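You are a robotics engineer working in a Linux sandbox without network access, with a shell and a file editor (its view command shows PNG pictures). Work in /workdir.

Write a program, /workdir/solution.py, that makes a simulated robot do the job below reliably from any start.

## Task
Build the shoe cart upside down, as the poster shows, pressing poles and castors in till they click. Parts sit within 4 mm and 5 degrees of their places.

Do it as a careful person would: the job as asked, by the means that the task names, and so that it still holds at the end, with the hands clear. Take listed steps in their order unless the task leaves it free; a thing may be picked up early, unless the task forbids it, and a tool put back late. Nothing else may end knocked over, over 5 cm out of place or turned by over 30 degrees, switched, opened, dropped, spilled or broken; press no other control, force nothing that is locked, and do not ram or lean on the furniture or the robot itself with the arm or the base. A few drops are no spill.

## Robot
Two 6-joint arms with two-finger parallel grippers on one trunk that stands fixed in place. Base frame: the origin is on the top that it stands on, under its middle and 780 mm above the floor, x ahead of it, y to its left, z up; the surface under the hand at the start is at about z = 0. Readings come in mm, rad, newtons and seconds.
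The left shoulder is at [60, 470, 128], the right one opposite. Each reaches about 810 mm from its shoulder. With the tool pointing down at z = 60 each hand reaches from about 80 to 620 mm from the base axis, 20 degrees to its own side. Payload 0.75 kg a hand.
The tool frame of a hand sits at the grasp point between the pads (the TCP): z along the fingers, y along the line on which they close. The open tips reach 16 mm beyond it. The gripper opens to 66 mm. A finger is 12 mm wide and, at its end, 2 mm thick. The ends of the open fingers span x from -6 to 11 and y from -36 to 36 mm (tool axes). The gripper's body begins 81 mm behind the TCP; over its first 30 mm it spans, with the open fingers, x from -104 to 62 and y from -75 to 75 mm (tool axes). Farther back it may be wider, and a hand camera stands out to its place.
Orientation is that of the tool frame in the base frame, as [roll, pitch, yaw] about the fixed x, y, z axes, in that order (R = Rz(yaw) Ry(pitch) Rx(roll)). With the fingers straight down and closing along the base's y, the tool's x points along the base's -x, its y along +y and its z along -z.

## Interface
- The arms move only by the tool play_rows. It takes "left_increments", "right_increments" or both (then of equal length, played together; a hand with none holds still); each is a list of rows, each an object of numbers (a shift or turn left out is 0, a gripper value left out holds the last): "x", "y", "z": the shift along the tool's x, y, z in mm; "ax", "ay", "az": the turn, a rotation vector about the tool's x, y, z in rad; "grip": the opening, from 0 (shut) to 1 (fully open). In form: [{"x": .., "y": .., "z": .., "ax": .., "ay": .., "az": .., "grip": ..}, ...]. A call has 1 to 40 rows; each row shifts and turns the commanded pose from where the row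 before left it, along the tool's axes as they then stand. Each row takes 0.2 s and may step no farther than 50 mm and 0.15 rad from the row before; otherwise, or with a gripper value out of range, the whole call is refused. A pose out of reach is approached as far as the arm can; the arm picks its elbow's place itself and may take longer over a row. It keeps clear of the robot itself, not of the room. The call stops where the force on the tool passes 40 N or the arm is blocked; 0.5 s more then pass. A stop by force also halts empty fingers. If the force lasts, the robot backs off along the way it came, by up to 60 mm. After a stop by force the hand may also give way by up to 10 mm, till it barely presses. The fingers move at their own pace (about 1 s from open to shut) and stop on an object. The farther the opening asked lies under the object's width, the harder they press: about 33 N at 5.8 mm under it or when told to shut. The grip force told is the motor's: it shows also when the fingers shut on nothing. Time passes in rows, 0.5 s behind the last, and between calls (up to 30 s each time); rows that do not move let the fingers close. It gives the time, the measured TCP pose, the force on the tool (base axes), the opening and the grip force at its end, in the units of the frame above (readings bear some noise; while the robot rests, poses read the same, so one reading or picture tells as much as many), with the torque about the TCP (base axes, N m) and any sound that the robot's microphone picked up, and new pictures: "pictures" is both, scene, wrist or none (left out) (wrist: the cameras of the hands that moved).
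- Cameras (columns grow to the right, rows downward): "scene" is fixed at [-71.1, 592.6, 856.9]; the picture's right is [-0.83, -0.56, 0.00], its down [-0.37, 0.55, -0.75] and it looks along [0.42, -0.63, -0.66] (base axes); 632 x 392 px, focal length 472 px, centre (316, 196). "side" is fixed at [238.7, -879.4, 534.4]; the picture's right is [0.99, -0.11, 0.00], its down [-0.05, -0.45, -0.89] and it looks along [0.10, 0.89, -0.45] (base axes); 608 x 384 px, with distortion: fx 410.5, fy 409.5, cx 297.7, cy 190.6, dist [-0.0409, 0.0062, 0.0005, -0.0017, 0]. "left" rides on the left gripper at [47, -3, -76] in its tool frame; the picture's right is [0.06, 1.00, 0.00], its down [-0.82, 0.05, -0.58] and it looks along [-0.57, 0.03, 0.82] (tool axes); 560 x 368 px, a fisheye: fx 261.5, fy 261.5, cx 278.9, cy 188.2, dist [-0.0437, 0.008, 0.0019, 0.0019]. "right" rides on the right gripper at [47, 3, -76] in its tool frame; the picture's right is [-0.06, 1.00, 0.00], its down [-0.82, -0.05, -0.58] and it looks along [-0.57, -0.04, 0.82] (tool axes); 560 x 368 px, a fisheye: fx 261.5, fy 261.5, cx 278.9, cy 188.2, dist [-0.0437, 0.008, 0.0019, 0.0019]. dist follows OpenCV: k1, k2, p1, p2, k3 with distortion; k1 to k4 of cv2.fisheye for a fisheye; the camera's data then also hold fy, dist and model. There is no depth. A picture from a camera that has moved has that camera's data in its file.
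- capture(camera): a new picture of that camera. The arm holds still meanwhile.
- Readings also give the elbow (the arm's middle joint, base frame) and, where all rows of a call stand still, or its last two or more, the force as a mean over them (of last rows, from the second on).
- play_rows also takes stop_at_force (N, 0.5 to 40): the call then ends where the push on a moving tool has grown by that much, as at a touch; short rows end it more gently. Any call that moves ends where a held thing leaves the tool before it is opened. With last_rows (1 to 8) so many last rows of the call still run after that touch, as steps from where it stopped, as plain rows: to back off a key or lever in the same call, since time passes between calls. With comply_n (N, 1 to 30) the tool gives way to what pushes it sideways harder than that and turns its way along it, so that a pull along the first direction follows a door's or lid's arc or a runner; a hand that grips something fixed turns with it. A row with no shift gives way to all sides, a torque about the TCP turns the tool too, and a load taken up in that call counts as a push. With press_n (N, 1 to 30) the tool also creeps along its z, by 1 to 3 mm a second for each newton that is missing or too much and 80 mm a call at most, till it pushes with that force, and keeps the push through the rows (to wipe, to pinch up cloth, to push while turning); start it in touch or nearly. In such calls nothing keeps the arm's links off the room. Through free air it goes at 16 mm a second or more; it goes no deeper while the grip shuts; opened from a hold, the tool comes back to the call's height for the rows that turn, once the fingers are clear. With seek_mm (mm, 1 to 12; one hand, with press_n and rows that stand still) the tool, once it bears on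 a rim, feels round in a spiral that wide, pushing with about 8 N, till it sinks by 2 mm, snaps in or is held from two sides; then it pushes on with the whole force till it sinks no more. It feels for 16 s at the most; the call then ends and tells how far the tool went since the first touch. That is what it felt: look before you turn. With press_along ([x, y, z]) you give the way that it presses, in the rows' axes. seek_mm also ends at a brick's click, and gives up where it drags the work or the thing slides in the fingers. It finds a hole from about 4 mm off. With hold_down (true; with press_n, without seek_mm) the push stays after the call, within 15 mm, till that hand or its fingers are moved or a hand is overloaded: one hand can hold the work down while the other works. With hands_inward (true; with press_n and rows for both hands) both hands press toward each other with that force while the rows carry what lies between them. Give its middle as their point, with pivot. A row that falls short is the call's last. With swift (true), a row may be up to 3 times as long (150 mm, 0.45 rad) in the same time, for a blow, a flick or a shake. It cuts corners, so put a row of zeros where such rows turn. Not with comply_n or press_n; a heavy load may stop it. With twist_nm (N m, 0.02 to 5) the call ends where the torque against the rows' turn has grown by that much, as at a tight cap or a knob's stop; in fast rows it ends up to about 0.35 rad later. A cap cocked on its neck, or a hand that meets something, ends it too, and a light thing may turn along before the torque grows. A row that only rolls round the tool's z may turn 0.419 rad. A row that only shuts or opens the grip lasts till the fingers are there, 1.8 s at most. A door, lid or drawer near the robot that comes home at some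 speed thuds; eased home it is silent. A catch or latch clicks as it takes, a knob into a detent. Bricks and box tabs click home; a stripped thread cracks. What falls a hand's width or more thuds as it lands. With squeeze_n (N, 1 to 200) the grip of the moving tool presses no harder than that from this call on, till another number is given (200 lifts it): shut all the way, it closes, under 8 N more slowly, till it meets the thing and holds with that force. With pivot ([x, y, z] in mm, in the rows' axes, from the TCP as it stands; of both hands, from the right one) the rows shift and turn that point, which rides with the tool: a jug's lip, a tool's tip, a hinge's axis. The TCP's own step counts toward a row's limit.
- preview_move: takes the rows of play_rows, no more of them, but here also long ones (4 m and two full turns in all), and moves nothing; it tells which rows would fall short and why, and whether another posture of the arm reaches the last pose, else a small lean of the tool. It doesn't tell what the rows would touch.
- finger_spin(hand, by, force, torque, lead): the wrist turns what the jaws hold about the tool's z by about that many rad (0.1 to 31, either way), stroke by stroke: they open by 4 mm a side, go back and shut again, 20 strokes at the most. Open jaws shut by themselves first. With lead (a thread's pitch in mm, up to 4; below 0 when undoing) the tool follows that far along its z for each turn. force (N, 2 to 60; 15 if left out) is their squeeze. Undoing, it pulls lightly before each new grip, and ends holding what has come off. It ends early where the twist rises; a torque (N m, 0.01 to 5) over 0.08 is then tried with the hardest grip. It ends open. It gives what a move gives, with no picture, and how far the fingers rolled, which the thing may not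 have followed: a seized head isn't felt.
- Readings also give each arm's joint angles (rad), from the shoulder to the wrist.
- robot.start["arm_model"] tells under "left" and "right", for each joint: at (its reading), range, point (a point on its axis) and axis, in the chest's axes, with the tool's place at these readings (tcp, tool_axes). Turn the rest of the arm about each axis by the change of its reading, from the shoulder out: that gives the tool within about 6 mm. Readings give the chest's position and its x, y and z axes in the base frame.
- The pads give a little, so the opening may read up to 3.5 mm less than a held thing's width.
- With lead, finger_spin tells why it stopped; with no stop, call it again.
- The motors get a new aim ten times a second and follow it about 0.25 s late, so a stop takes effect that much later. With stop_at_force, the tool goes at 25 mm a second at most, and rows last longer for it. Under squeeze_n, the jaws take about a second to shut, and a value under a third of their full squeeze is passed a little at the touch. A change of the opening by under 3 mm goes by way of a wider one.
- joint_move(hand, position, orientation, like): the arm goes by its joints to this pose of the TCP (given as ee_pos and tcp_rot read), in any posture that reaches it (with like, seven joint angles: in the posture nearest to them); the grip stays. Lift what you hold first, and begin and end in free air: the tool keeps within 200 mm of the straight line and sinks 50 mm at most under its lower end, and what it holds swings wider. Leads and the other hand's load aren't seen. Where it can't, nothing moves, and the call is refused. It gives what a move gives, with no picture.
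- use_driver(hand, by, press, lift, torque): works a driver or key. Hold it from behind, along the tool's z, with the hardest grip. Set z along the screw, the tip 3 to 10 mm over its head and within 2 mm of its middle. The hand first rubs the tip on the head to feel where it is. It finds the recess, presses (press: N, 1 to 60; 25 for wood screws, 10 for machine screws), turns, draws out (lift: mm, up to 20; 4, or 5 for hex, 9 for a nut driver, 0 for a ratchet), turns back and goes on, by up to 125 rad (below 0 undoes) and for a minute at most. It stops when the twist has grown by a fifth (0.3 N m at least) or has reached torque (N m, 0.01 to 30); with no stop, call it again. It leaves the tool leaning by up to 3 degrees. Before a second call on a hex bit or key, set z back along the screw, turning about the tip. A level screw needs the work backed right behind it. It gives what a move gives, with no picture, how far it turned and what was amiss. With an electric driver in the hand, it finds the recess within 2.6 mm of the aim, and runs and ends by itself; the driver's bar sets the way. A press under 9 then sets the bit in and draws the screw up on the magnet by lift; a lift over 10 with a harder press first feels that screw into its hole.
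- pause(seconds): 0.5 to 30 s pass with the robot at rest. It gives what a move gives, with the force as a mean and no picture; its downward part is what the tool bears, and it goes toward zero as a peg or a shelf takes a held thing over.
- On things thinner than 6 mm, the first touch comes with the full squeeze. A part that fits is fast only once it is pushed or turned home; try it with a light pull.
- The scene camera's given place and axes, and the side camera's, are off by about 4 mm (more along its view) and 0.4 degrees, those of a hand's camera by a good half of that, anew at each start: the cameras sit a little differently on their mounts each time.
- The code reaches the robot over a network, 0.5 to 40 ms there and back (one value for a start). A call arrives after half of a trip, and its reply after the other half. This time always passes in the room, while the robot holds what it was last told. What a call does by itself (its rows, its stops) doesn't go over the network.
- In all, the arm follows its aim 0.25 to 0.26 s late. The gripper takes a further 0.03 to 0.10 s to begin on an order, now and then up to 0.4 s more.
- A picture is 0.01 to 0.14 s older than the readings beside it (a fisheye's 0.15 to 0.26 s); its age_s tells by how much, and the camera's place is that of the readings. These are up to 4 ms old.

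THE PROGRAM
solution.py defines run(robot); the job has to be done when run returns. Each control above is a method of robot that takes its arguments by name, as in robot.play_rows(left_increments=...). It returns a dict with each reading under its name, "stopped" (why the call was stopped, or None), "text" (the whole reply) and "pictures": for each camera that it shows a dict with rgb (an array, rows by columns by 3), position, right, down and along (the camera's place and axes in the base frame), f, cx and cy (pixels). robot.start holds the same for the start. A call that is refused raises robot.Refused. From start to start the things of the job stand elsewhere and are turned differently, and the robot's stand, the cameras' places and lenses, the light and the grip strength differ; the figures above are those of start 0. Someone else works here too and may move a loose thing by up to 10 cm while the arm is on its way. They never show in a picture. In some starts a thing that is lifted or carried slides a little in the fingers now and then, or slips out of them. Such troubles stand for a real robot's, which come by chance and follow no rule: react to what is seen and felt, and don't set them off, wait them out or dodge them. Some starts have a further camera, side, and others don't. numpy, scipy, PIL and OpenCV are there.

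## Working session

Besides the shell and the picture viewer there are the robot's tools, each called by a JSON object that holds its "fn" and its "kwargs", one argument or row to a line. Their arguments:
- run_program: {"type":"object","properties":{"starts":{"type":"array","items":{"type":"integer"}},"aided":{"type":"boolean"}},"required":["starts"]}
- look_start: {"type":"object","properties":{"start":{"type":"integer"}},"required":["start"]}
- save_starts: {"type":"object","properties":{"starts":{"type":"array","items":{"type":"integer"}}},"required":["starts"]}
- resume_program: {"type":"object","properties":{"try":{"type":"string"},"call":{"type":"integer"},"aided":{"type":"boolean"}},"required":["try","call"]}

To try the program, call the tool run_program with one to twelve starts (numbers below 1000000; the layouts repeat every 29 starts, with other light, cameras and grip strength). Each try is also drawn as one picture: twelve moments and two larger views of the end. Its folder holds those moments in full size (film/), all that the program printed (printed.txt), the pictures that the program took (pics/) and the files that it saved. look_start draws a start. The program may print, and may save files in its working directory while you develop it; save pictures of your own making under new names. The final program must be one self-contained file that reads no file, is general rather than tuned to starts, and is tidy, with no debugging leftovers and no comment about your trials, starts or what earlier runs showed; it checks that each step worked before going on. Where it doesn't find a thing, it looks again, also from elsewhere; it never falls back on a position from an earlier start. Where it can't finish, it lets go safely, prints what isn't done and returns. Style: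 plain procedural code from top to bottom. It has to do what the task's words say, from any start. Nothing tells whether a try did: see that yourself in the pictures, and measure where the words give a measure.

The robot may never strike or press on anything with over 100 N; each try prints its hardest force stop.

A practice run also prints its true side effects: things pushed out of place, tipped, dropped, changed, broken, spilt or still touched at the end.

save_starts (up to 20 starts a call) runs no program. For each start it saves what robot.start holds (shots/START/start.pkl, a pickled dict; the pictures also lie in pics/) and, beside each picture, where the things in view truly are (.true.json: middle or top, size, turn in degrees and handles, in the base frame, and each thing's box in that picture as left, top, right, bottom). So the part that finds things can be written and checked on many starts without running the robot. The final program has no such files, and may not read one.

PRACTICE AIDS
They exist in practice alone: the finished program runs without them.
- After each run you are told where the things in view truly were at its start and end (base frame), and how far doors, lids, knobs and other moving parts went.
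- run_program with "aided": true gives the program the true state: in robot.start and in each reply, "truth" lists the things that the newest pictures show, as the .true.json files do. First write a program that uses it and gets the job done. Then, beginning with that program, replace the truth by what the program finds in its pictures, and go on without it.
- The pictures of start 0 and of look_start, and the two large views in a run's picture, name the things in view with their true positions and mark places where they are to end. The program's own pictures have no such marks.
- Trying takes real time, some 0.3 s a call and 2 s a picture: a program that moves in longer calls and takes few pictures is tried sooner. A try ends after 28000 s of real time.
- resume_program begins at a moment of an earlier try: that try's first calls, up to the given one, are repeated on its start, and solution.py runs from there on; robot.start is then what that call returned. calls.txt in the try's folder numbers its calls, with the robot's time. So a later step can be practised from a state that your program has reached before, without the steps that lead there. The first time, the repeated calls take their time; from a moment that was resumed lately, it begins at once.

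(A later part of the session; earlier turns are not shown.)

{"fn": "run_program", "kwargs": {
  "starts": [25,3,26,5,18,24,12,7],
  "aided": true
}}

```text
start 25: the program ran to its end; ended at 741 s after 473 calls; force stops 0; side effects: none; picture: runs/031_start25/film.png
truly, at the start (base frame, mm): white cart shelf middle [385.0, 55.0, 17.0], turned 0.0 degrees; blue cart shelf middle [385.0, 320.0, 17.0], turned 0.0 degrees; castor sleeve middle [389.0, -170.0, 25.0], turned -151.0 degrees; castor sleeve middle [152.0, -89.0, 11.0], turned 103.0 degrees; castor sleeve middle [581.0, -242.0, 17.0], turned -86.0 degrees; castor sleeve middle [441.0, -164.0, 25.0], turned 156.0 degrees; cart pole middle [385.0, -223.0, 28.0], turned -90.0 degrees; castor middle [188.0, -152.0, 18.0], turned -100.0 degrees; cart pole middle [385.0, -263.0, 28.0], turned -90.0 degrees; castor middle [490.0, -190.0, 26.0], turned -13.0 degrees; cart pole middle [385.0, -303.0, 28.0], turned -90.0 degrees; castor middle [586.0, -181.0, 8.0], turned -15.0 degrees; cart pole middle [385.0, -343.0, 28.0], turned -90.0 degrees; castor middle [724.0, -127.0, 44.0], turned -108.0 degrees; sponge middle [290.0, 550.0, 16.0]; first cart wheel pair middle [182.0, -129.0, 18.0], turned to -3.4 degrees (shut 0.0, open 360.0)
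truly, at the end (base frame, mm): white cart shelf middle [385.0, 55.0, 17.0], turned 0.0 degrees; blue cart shelf middle [385.0, 320.0, 17.0], turned 0.0 degrees; castor sleeve middle [394.0, -161.0, 25.0], turned -154.0 degrees; castor sleeve middle [152.0, -89.0, 11.0], turned 103.0 degrees; castor sleeve middle [581.0, -242.0, 17.0], turned -86.0 degrees; castor sleeve middle [446.0, -157.0, 25.0], turned 155.0 degrees; cart pole middle [385.0, -223.0, 28.0], turned -90.0 degrees; castor middle [188.0, -152.0, 18.0], turned -100.0 degrees; cart pole middle [385.0, -263.0, 28.0], turned -90.0 degrees; castor middle [125.0, -258.0, 8.0], turned 42.0 degrees; cart pole middle [385.0, -303.0, 28.0], turned -90.0 degrees; castor middle [586.0, -181.0, 8.0], turned -15.0 degrees; cart pole middle [385.0, -343.0, 28.0], turned -90.0 degrees; castor middle [726.0, -123.0, 43.0], turned -101.0 degrees; fourth cart wheel pair middle [724.0, -123.0, 20.0], turned to -17.0 degrees (shut 0.0, open 360.0); shoe horn middle [669.0, -144.0, 8.0], turned 8.0 degrees
truly, parts that move: first cart wheel pair turns from 0 (shut) to 360 (open) degrees: -3.4 at the start, -3.4 to -3.4 on the way, -3.4 at the end; second cart wheel pair turns from 0 (shut) to 360 (open) degrees: -2.5 at the start, -2.5 to 11.9 on the way, 11.9 at the end; third cart wheel pair turns from 0 (shut) to 360 (open) degrees: 4.9 at the start, 4.9 to 4.9 on the way, 4.9 at the end; fourth cart wheel pair turns from 0 (shut) to 360 (open) degrees: -18.1 at the start, -18.1 to -17 on the way, -17 at the end

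start 3: the program crashed; ended at 820 s after 517 calls; force stops 0; side effects: kit castor is still touched; kit castor wheels is still touched; picture: runs/031_start3/film.png
truly, at the start (base frame, mm): white cart shelf middle [385.0, 5.0, 17.0], turned 0.0 degrees; blue cart shelf middle [385.0, 270.0, 17.0], turned 0.0 degrees; castor sleeve middle [176.0, -322.0, 11.0], turned -87.0 degrees; castor sleeve middle [598.0, -99.0, 17.0], turned -9.0 degrees; castor sleeve middle [598.0, -230.0, 17.0], turned -1.0 degrees; castor sleeve middle [600.0, -51.0, 17.0], turned -133.0 degrees; cart pole middle [385.0, -273.0, 28.0], turned -90.0 degrees; castor middle [275.0, -159.0, 28.0], turned 180.0 degrees; cart pole middle [385.0, -313.0, 28.0], turned -90.0 degrees; castor middle [281.0, -218.0, 16.0], turned 86.0 degrees; cart pole middle [385.0, -353.0, 28.0], turned -90.0 degrees; castor middle [186.0, -132.0, 18.0], turned 118.0 degrees; cart pole middle [385.0, -393.0, 28.0], turned -90.0 degrees; castor middle [445.0, -221.0, 26.0], turned 49.0 degrees; first cart wheel pair middle [275.0, -166.0, 50.0], turned to 0.0 degrees (shut 0.0, open 360.0); second cart wheel pair middle [262.0, -216.0, 31.0], turned to -1.6 degrees (shut 0.0, open 360.0)
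truly, at the end (base frame, mm): white cart shelf middle [385.0, 5.0, 17.0], turned 0.0 degrees; blue cart shelf middle [385.0, 270.0, 17.0], turned 0.0 degrees; castor sleeve middle [176.0, -322.0, 11.0], turned -87.0 degrees; castor sleeve middle [598.0, -99.0, 17.0], turned -9.0 degrees; castor sleeve middle [597.0, -225.0, 17.0], turned -5.0 degrees; castor sleeve middle [600.0, -51.0, 17.0], turned -133.0 degrees; cart pole middle [385.0, -273.0, 28.0], turned -90.0 degrees; castor middle [277.0, -155.0, 28.0], turned -177.0 degrees; cart pole middle [385.0, -313.0, 28.0], turned -90.0 degrees; castor middle [604.0, -216.0, 42.0], turned -32.0 degrees; cart pole middle [385.0, -353.0, 28.0], turned -90.0 degrees; castor middle [178.0, -116.0, 18.0], turned 157.0 degrees; cart pole middle [385.0, -393.0, 28.0], turned -90.0 degrees; castor middle [446.0, -222.0, 26.0], turned 44.0 degrees; second cart wheel pair middle [604.0, -216.0, 65.0], turned to 18.6 degrees (shut 0.0, open 360.0); shoe horn middle [650.0, -220.0, 8.0], turned 7.0 degrees
truly, parts that move: first cart wheel pair turns from 0 (shut) to 360 (open) degrees: 0 at the start, 0 to 1.6 on the way, 1.6 at the end; second cart wheel pair turns from 0 (shut) to 360 (open) degrees: -1.6 at the start, -3.8 to 18.6 on the way, 18.6 at the end; spray bottle trigger turns from 0 (shut) to 20 (open) degrees: -0 at the start, -0 to -0 on the way, -0 at the end; third cart wheel pair turns from 0 (shut) to 360 (open) degrees: -7 at the start, -7 to 102.5 on the way, 102 at the end; fourth cart wheel pair turns from 0 (shut) to 360 (open) degrees: 3.7 at the start, 3.7 to 7.2 on the way, 7.2 at the end

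start 26: the program crashed; ended at 786 s after 493 calls; force stops 0; side effects: kit castor is still touched; kit castor wheels is still touched; kit castor does not stay where it was left; picture: runs/031_start26/film.png
truly, at the start (base frame, mm): white cart shelf middle [333.0, 73.0, 17.0], turned -1.0 degrees; blue cart shelf middle [347.0, 319.0, 17.0], turned -2.0 degrees; castor sleeve middle [544.0, -246.0, 11.0], turned 85.0 degrees; castor sleeve middle [498.0, -174.0, 25.0], turned 93.0 degrees; castor sleeve middle [554.0, -137.0, 17.0], turned -67.0 degrees; castor sleeve middle [545.0, -100.0, 17.0], turned 150.0 degrees; cart pole middle [335.0, -223.0, 28.0], turned -90.0 degrees; castor middle [163.0, -91.0, 12.0], turned 2.0 degrees; cart pole middle [335.0, -263.0, 28.0], turned -90.0 degrees; castor middle [304.0, -78.0, 23.0], turned -90.0 degrees; cart pole middle [335.0, -303.0, 28.0], turned -90.0 degrees; castor middle [420.0, -178.0, 16.0], turned -116.0 degrees; cart pole middle [335.0, -343.0, 28.0], turned -90.0 degrees; castor middle [454.0, -72.0, 18.0], turned -157.0 degrees; spray bottle trigger middle [566.0, 513.0, 225.0], turned to -0.0 degrees (shut 0.0, open 20.0); lid of the black polish middle [280.0, -530.0, 16.0], turned -115.0 degrees
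truly, at the end (base frame, mm): white cart shelf middle [333.0, 73.0, 17.0], turned -1.0 degrees; blue cart shelf middle [347.0, 319.0, 17.0], turned -2.0 degrees; castor sleeve middle [544.0, -246.0, 11.0], turned 85.0 degrees; castor sleeve middle [532.0, -178.0, 11.0], turned 90.0 degrees; castor sleeve middle [554.0, -137.0, 17.0], turned -67.0 degrees; castor sleeve middle [545.0, -100.0, 17.0], turned 150.0 degrees; cart pole middle [335.0, -223.0, 28.0], turned -90.0 degrees; castor middle [163.0, -91.0, 12.0], turned 2.0 degrees; cart pole middle [335.0, -263.0, 28.0], turned -90.0 degrees; castor middle [504.0, -177.0, 91.0], turned -89.0 degrees; cart pole middle [335.0, -303.0, 28.0], turned -90.0 degrees; castor middle [420.0, -178.0, 16.0], turned -116.0 degrees; cart pole middle [335.0, -343.0, 28.0], turned -90.0 degrees; castor middle [86.0, -121.0, 8.0], turned 71.0 degrees; second cart wheel pair middle [504.0, -177.0, 114.0], turned to 17.7 degrees (shut 0.0, open 360.0); third cart wheel pair middle [437.0, -186.0, 31.0], turned to -0.9 degrees (shut 0.0, open 360.0)
truly, parts that move: spray bottle trigger turns from 0 (shut) to 20 (open) degrees: -0 at the start, -0 to -0 on the way, -0 at the end; second cart wheel pair turns from 0 (shut) to 360 (open) degrees: 16.1 at the start, 16.1 to 17.7 on the way, 17.7 at the end; first cart wheel pair turns from 0 (shut) to 360 (open) degrees: -3.9 at the start, -3.9 to -3.9 on the way, -3.9 at the end; fourth cart wheel pair turns from 0 (shut) to 360 (open) degrees: 9.6 at the start, 4 to 28.5 on the way, 28.5 at the end; third cart wheel pair turns from 0 (shut) to 360 (open) degrees: -0.9 at the start, -0.9 to -0.9 on the way, -0.9 at the end

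start 5: the program crashed; ended at 808 s after 517 calls; force stops 0; side effects: kit castor is still touched; kit castor wheels is still touched; picture: runs/031_start5/film.png
truly, at the start (base frame, mm): white cart shelf middle [385.0, 55.0, 17.0], turned 0.0 degrees; blue cart shelf middle [385.0, 320.0, 17.0], turned 0.0 degrees; castor sleeve middle [169.0, -91.0, 11.0], turned -87.0 degrees; castor sleeve middle [322.0, -151.0, 25.0], turned -106.0 degrees; castor sleeve middle [404.0, -145.0, 25.0], turned 167.0 degrees; castor sleeve middle [590.0, -235.0, 17.0], turned 74.0 degrees; cart pole middle [383.0, -205.0, 28.0], turned -90.0 degrees; castor middle [268.0, -104.0, 35.0], turned -90.0 degrees; cart pole middle [382.0, -245.0, 28.0], turned -90.0 degrees; castor middle [353.0, -105.0, 35.0], turned -90.0 degrees; cart pole middle [382.0, -285.0, 28.0], turned -90.0 degrees; castor middle [439.0, -92.0, 28.0], turned 170.0 degrees; cart pole middle [382.0, -325.0, 28.0], turned -90.0 degrees; castor middle [578.0, -97.0, 8.0], turned -150.0 degrees; first cart wheel pair middle [269.0, -104.0, 59.0], turned to -0.0 degrees (shut 0.0, open 360.0); second cart wheel pair middle [354.0, -105.0, 59.0], turned to -0.0 degrees (shut 0.0, open 360.0)
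truly, at the end (base frame, mm): white cart shelf middle [385.0, 55.0, 17.0], turned 0.0 degrees; blue cart shelf middle [385.0, 320.0, 17.0], turned 0.0 degrees; castor sleeve middle [169.0, -91.0, 11.0], turned -87.0 degrees; castor sleeve middle [322.0, -151.0, 25.0], turned -106.0 degrees; castor sleeve middle [404.0, -145.0, 25.0], turned 167.0 degrees; castor sleeve middle [599.0, -223.0, 17.0], turned 69.0 degrees; cart pole middle [383.0, -205.0, 28.0], turned -90.0 degrees; castor middle [268.0, -104.0, 35.0], turned -90.0 degrees; cart pole middle [382.0, -245.0, 28.0], turned -90.0 degrees; castor middle [353.0, -105.0, 35.0], turned -90.0 degrees; cart pole middle [382.0, -285.0, 28.0], turned -90.0 degrees; castor middle [591.0, -226.0, 41.0], turned 104.0 degrees; cart pole middle [382.0, -325.0, 28.0], turned -90.0 degrees; castor middle [102.0, -179.0, 8.0], turned 140.0 degrees; third cart wheel pair middle [591.0, -226.0, 65.0], turned to 14.5 degrees (shut 0.0, open 360.0); shoe horn middle [642.0, -194.0, 8.0], turned 2.0 degrees
truly, parts that move: first cart wheel pair turns from 0 (shut) to 360 (open) degrees: -0 at the start, -0 to -0 on the way, -0 at the end; second cart wheel pair turns from 0 (shut) to 360 (open) degrees: -0 at the start, -0 to -0 on the way, -0 at the end; third cart wheel pair turns from 0 (shut) to 360 (open) degrees: -0.8 at the start, -0.8 to 14.5 on the way, 14.5 at the end; fourth cart wheel pair turns from 0 (shut) to 360 (open) degrees: 6.1 at the start, -0.1 to 38.8 on the way, 38.8 at the end

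start 18: the program crashed; ended at 805 s after 495 calls; force stops 0; side effects: kit castor is still touched; kit castor wheels is still touched; picture: runs/031_start18/film.png
truly, at the start (base frame, mm): white cart shelf middle [385.0, 55.0, 17.0], turned 0.0 degrees; blue cart shelf middle [385.0, 320.0, 17.0], turned 0.0 degrees; castor sleeve middle [181.0, -236.0, 11.0], turned 94.0 degrees; castor sleeve middle [195.0, -98.0, 17.0], turned -26.0 degrees; castor sleeve middle [575.0, -153.0, 17.0], turned 32.0 degrees; castor sleeve middle [592.0, -82.0, 17.0], turned 117.0 degrees; cart pole middle [385.0, -223.0, 28.0], turned -90.0 degrees; castor middle [208.0, -165.0, 13.0], turned -142.0 degrees; cart pole middle [384.0, -263.0, 28.0], turned -90.0 degrees; castor middle [354.0, -123.0, 35.0], turned -90.0 degrees; cart pole middle [385.0, -303.0, 28.0], turned -90.0 degrees; castor middle [574.0, -241.0, 12.0], turned 118.0 degrees; cart pole middle [385.0, -343.0, 28.0], turned -90.0 degrees; castor middle [599.0, -6.0, 8.0], turned 5.0 degrees; second cart wheel pair middle [356.0, -123.0, 59.0], turned to -0.0 degrees (shut 0.0, open 360.0); first cart wheel pair middle [218.0, -177.0, 30.0], turned to 15.0 degrees (shut 0.0, open 360.0)
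truly, at the end (base frame, mm): white cart shelf middle [385.0, 55.0, 17.0], turned 0.0 degrees; blue cart shelf middle [385.0, 320.0, 17.0], turned 0.0 degrees; castor sleeve middle [181.0, -236.0, 11.0], turned 94.0 degrees; castor sleeve middle [195.0, -98.0, 17.0], turned -26.0 degrees; castor sleeve middle [606.0, -217.0, 11.0], turned 140.0 degrees; castor sleeve middle [592.0, -82.0, 17.0], turned 117.0 degrees; cart pole middle [385.0, -223.0, 28.0], turned -90.0 degrees; castor middle [208.0, -165.0, 13.0], turned -142.0 degrees; cart pole middle [384.0, -263.0, 28.0], turned -90.0 degrees; castor middle [354.0, -123.0, 35.0], turned -90.0 degrees; cart pole middle [385.0, -303.0, 28.0], turned -90.0 degrees; castor middle [584.0, -143.0, 84.0], turned -90.0 degrees; cart pole middle [385.0, -343.0, 28.0], turned -90.0 degrees; castor middle [103.0, -126.0, 8.0], turned 36.0 degrees; third cart wheel pair middle [585.0, -144.0, 108.0], turned to 31.9 degrees (shut 0.0, open 360.0); shoe horn middle [650.0, -170.0, 8.0], turned 7.0 degrees
truly, parts that move: second cart wheel pair turns from 0 (shut) to 360 (open) degrees: -0 at the start, -0 to -0 on the way, -0 at the end; first cart wheel pair turns from 0 (shut) to 360 (open) degrees: 15 at the start, 15 to 15 on the way, 15 at the end; fourth cart wheel pair turns from 0 (shut) to 360 (open) degrees: 6.1 at the start, 6.1 to 41.7 on the way, 41.7 at the end; third cart wheel pair turns from 0 (shut) to 360 (open) degrees: 16.7 at the start, 16.7 to 31.9 on the way, 31.9 at the end

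start 24: the program ran to its end; ended at 714 s after 414 calls; force stops 0; side effects: none; picture: runs/031_start24/film.png
truly, at the start (base frame, mm): white cart shelf middle [385.0, 63.0, 17.0], turned 0.0 degrees; blue cart shelf middle [385.0, 320.0, 17.0], turned 0.0 degrees; castor sleeve middle [176.0, -120.0, 11.0], turned 84.0 degrees; castor sleeve middle [597.0, -216.0, 11.0], turned -91.0 degrees; castor sleeve middle [600.0, -280.0, 11.0], turned 104.0 degrees; castor sleeve middle [575.0, -176.0, 17.0], turned 20.0 degrees; cart pole middle [385.0, -223.0, 28.0], turned -90.0 degrees; castor middle [377.0, -173.0, 16.0], turned 85.0 degrees; cart pole middle [385.0, -263.0, 28.0], turned -90.0 degrees; castor middle [393.0, -86.0, 25.0], turned 90.0 degrees; cart pole middle [385.0, -303.0, 28.0], turned -90.0 degrees; castor middle [288.0, -107.0, 28.0], turned -180.0 degrees; cart pole middle [385.0, -343.0, 28.0], turned -90.0 degrees; castor middle [467.0, -171.0, 26.0], turned 30.0 degrees; third cart wheel pair middle [288.0, -114.0, 50.0], turned to 4.0 degrees (shut 0.0, open 360.0); first cart wheel pair middle [358.0, -172.0, 31.0], turned to -2.3 degrees (shut 0.0, open 360.0)
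truly, at the end (base frame, mm): white cart shelf middle [385.0, 65.0, 17.0], turned 1.0 degrees; blue cart shelf middle [385.0, 320.0, 17.0], turned 0.0 degrees; castor sleeve middle [176.0, -120.0, 11.0], turned 84.0 degrees; castor sleeve middle [597.0, -216.0, 11.0], turned -91.0 degrees; castor sleeve middle [600.0, -280.0, 11.0], turned 104.0 degrees; castor sleeve middle [576.0, -169.0, 17.0], turned 21.0 degrees; cart pole middle [385.0, -223.0, 28.0], turned -90.0 degrees; castor middle [377.0, -173.0, 16.0], turned 85.0 degrees; cart pole middle [385.0, -263.0, 28.0], turned -90.0 degrees; castor middle [102.0, -133.0, 8.0], turned 68.0 degrees; cart pole middle [385.0, -303.0, 28.0], turned -90.0 degrees; castor middle [288.0, -107.0, 28.0], turned -180.0 degrees; cart pole middle [385.0, -343.0, 28.0], turned -90.0 degrees; castor middle [127.0, -268.0, 8.0], turned 12.0 degrees; second cart wheel pair middle [85.0, -126.0, 23.0], turned to -12.9 degrees (shut 0.0, open 360.0); fourth cart wheel pair middle [123.0, -249.0, 23.0], turned to -11.2 degrees (shut 0.0, open 360.0)
truly, parts that move: third cart wheel pair turns from 0 (shut) to 360 (open) degrees: 4 at the start, 4 to 4 on the way, 4 at the end; first cart wheel pair turns from 0 (shut) to 360 (open) degrees: -2.3 at the start, -2.3 to -2.3 on the way, -2.3 at the end; second cart wheel pair turns from 0 (shut) to 360 (open) degrees: -1.1 at the start, -12.9 to -1.1 on the way, -12.9 at the end; fourth cart wheel pair turns from 0 (shut) to 360 (open) degrees: 1 at the start, -11.2 to 1 on the way, -11.2 at the end; right drawer of the bench slides from 0 (shut) to 360 (open) mm: 0 at the start, 0 to 0 on the way, 0 at the end

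start 12: the program crashed; ended at 772 s after 423 calls; force stops 0; side effects: kit castor is still touched; kit castor wheels is still touched; picture: runs/031_start12/film.png
truly, at the start (base frame, mm): white cart shelf middle [385.0, 8.0, 21.0], turned 0.0 degrees; blue cart shelf middle [385.0, 270.0, 17.0], turned 0.0 degrees; castor sleeve middle [245.0, -214.0, 25.0], turned 92.0 degrees; castor sleeve middle [548.0, -220.0, 11.0], turned -93.0 degrees; castor sleeve middle [377.0, -195.0, 25.0], turned -86.0 degrees; castor sleeve middle [424.0, -186.0, 25.0], turned 77.0 degrees; cart pole middle [337.0, -245.0, 28.0], turned -86.0 degrees; castor middle [216.0, -152.0, 35.0], turned -87.0 degrees; cart pole middle [340.0, -285.0, 28.0], turned -86.0 degrees; castor middle [301.0, -147.0, 35.0], turned -87.0 degrees; cart pole middle [342.0, -325.0, 28.0], turned -86.0 degrees; castor middle [602.0, -154.0, 8.0], turned -9.0 degrees; cart pole middle [345.0, -364.0, 28.0], turned -86.0 degrees; castor middle [544.0, -182.0, 18.0], turned 148.0 degrees; sponge middle [290.0, 500.0, 16.0]; second cart wheel pair middle [302.0, -147.0, 59.0], turned to -0.0 degrees (shut 0.0, open 360.0)
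truly, at the end (base frame, mm): white cart shelf middle [385.0, 8.0, 21.0], turned 0.0 degrees; blue cart shelf middle [385.0, 270.0, 17.0], turned 0.0 degrees; castor sleeve middle [245.0, -214.0, 25.0], turned 92.0 degrees; castor sleeve middle [548.0, -221.0, 11.0], turned -93.0 degrees; castor sleeve middle [376.0, -208.0, 25.0], turned -82.0 degrees; castor sleeve middle [424.0, -186.0, 25.0], turned 77.0 degrees; cart pole middle [337.0, -245.0, 28.0], turned -86.0 degrees; castor middle [217.0, -152.0, 35.0], turned -87.0 degrees; cart pole middle [340.0, -284.0, 28.0], turned -86.0 degrees; castor middle [302.0, -147.0, 35.0], turned -87.0 degrees; cart pole middle [342.0, -324.0, 28.0], turned -86.0 degrees; castor middle [602.0, -154.0, 8.0], turned -9.0 degrees; cart pole middle [345.0, -364.0, 28.0], turned -86.0 degrees; castor middle [375.0, -221.0, 49.0], turned 177.0 degrees; fourth cart wheel pair middle [375.0, -222.0, 73.0], turned to 6.8 degrees (shut 0.0, open 360.0); cart parts board middle [338.0, -250.0, 14.0], turned -86.0 degrees
truly, parts that move: second cart wheel pair turns from 0 (shut) to 360 (open) degrees: -0 at the start, -0 to -0 on the way, -0 at the end; first cart wheel pair turns from 0 (shut) to 360 (open) degrees: -0 at the start, -0 to -0 on the way, -0 at the end; fourth cart wheel pair turns from 0 (shut) to 360 (open) degrees: -16 at the start, -18.5 to 6.8 on the way, 6.8 at the end; third cart wheel pair turns from 0 (shut) to 360 (open) degrees: 6.1 at the start, 6.1 to 6.1 on the way, 6.1 at the end

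start 7: the program ran to its end; ended at 775 s after 494 calls; force stops 0; side effects: none; picture: runs/031_start7/film.png
truly, at the start (base frame, mm): white cart shelf middle [384.0, 15.0, 17.0], turned -3.0 degrees; blue cart shelf middle [385.0, 270.0, 17.0], turned 0.0 degrees; castor sleeve middle [238.0, -222.0, 25.0], turned -158.0 degrees; castor sleeve middle [380.0, -218.0, 25.0], turned 109.0 degrees; castor sleeve middle [328.0, -222.0, 25.0], turned 122.0 degrees; castor sleeve middle [601.0, -169.0, 11.0], turned 76.0 degrees; cart pole middle [383.0, -265.0, 28.0], turned -92.0 degrees; castor middle [276.0, -116.0, 22.0], turned 88.0 degrees; cart pole middle [382.0, -305.0, 28.0], turned -92.0 degrees; castor middle [194.0, -184.0, 23.0], turned -2.0 degrees; cart pole middle [381.0, -345.0, 28.0], turned -92.0 degrees; castor middle [490.0, -221.0, 16.0], turned -2.0 degrees; cart pole middle [379.0, -385.0, 28.0], turned -92.0 degrees; castor middle [628.0, -269.0, 8.0], turned 178.0 degrees; sponge middle [290.0, 500.0, 16.0]; cart parts board middle [383.0, -270.0, 14.0], turned -92.0 degrees
truly, at the end (base frame, mm): white cart shelf middle [384.0, 16.0, 17.0], turned -3.0 degrees; blue cart shelf middle [385.0, 270.0, 17.0], turned 0.0 degrees; castor sleeve middle [238.0, -222.0, 25.0], turned -158.0 degrees; castor sleeve middle [397.0, -217.0, 25.0], turned 107.0 degrees; castor sleeve middle [328.0, -222.0, 25.0], turned 122.0 degrees; castor sleeve middle [601.0, -169.0, 11.0], turned 76.0 degrees; cart pole middle [383.0, -265.0, 28.0], turned -92.0 degrees; castor middle [91.0, -169.0, 18.0], turned 9.0 degrees; cart pole middle [382.0, -305.0, 28.0], turned -92.0 degrees; castor middle [108.0, -264.0, 8.0],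 turned 120.0 degrees; cart pole middle [381.0, -345.0, 28.0], turned -92.0 degrees; castor middle [490.0, -221.0, 16.0], turned -2.0 degrees; cart pole middle [379.0, -385.0, 28.0], turned -92.0 degrees; castor middle [628.0, -269.0, 8.0], turned 178.0 degrees; second cart wheel pair middle [92.0, -273.0, 23.0], turned to 15.9 degrees (shut 0.0, open 360.0); first cart wheel pair middle [68.0, -173.0, 18.0], turned to 68.0 degrees (shut 0.0, open 360.0)
truly, parts that move: first cart wheel pair turns from 0 (shut) to 360 (open) degrees: 12.4 at the start, 11.6 to 68.8 on the way, 68 at the end; second cart wheel pair turns from 0 (shut) to 360 (open) degrees: 3.6 at the start, 3.6 to 15.9 on the way, 15.9 at the end; third cart wheel pair turns from 0 (shut) to 360 (open) degrees: -8.2 at the start, -8.2 to -8.2 on the way, -8.2 at the end; fourth cart wheel pair turns from 0 (shut) to 360 (open) degrees: 11 at the start, 11 to 11 on the way, 11 at the end
```

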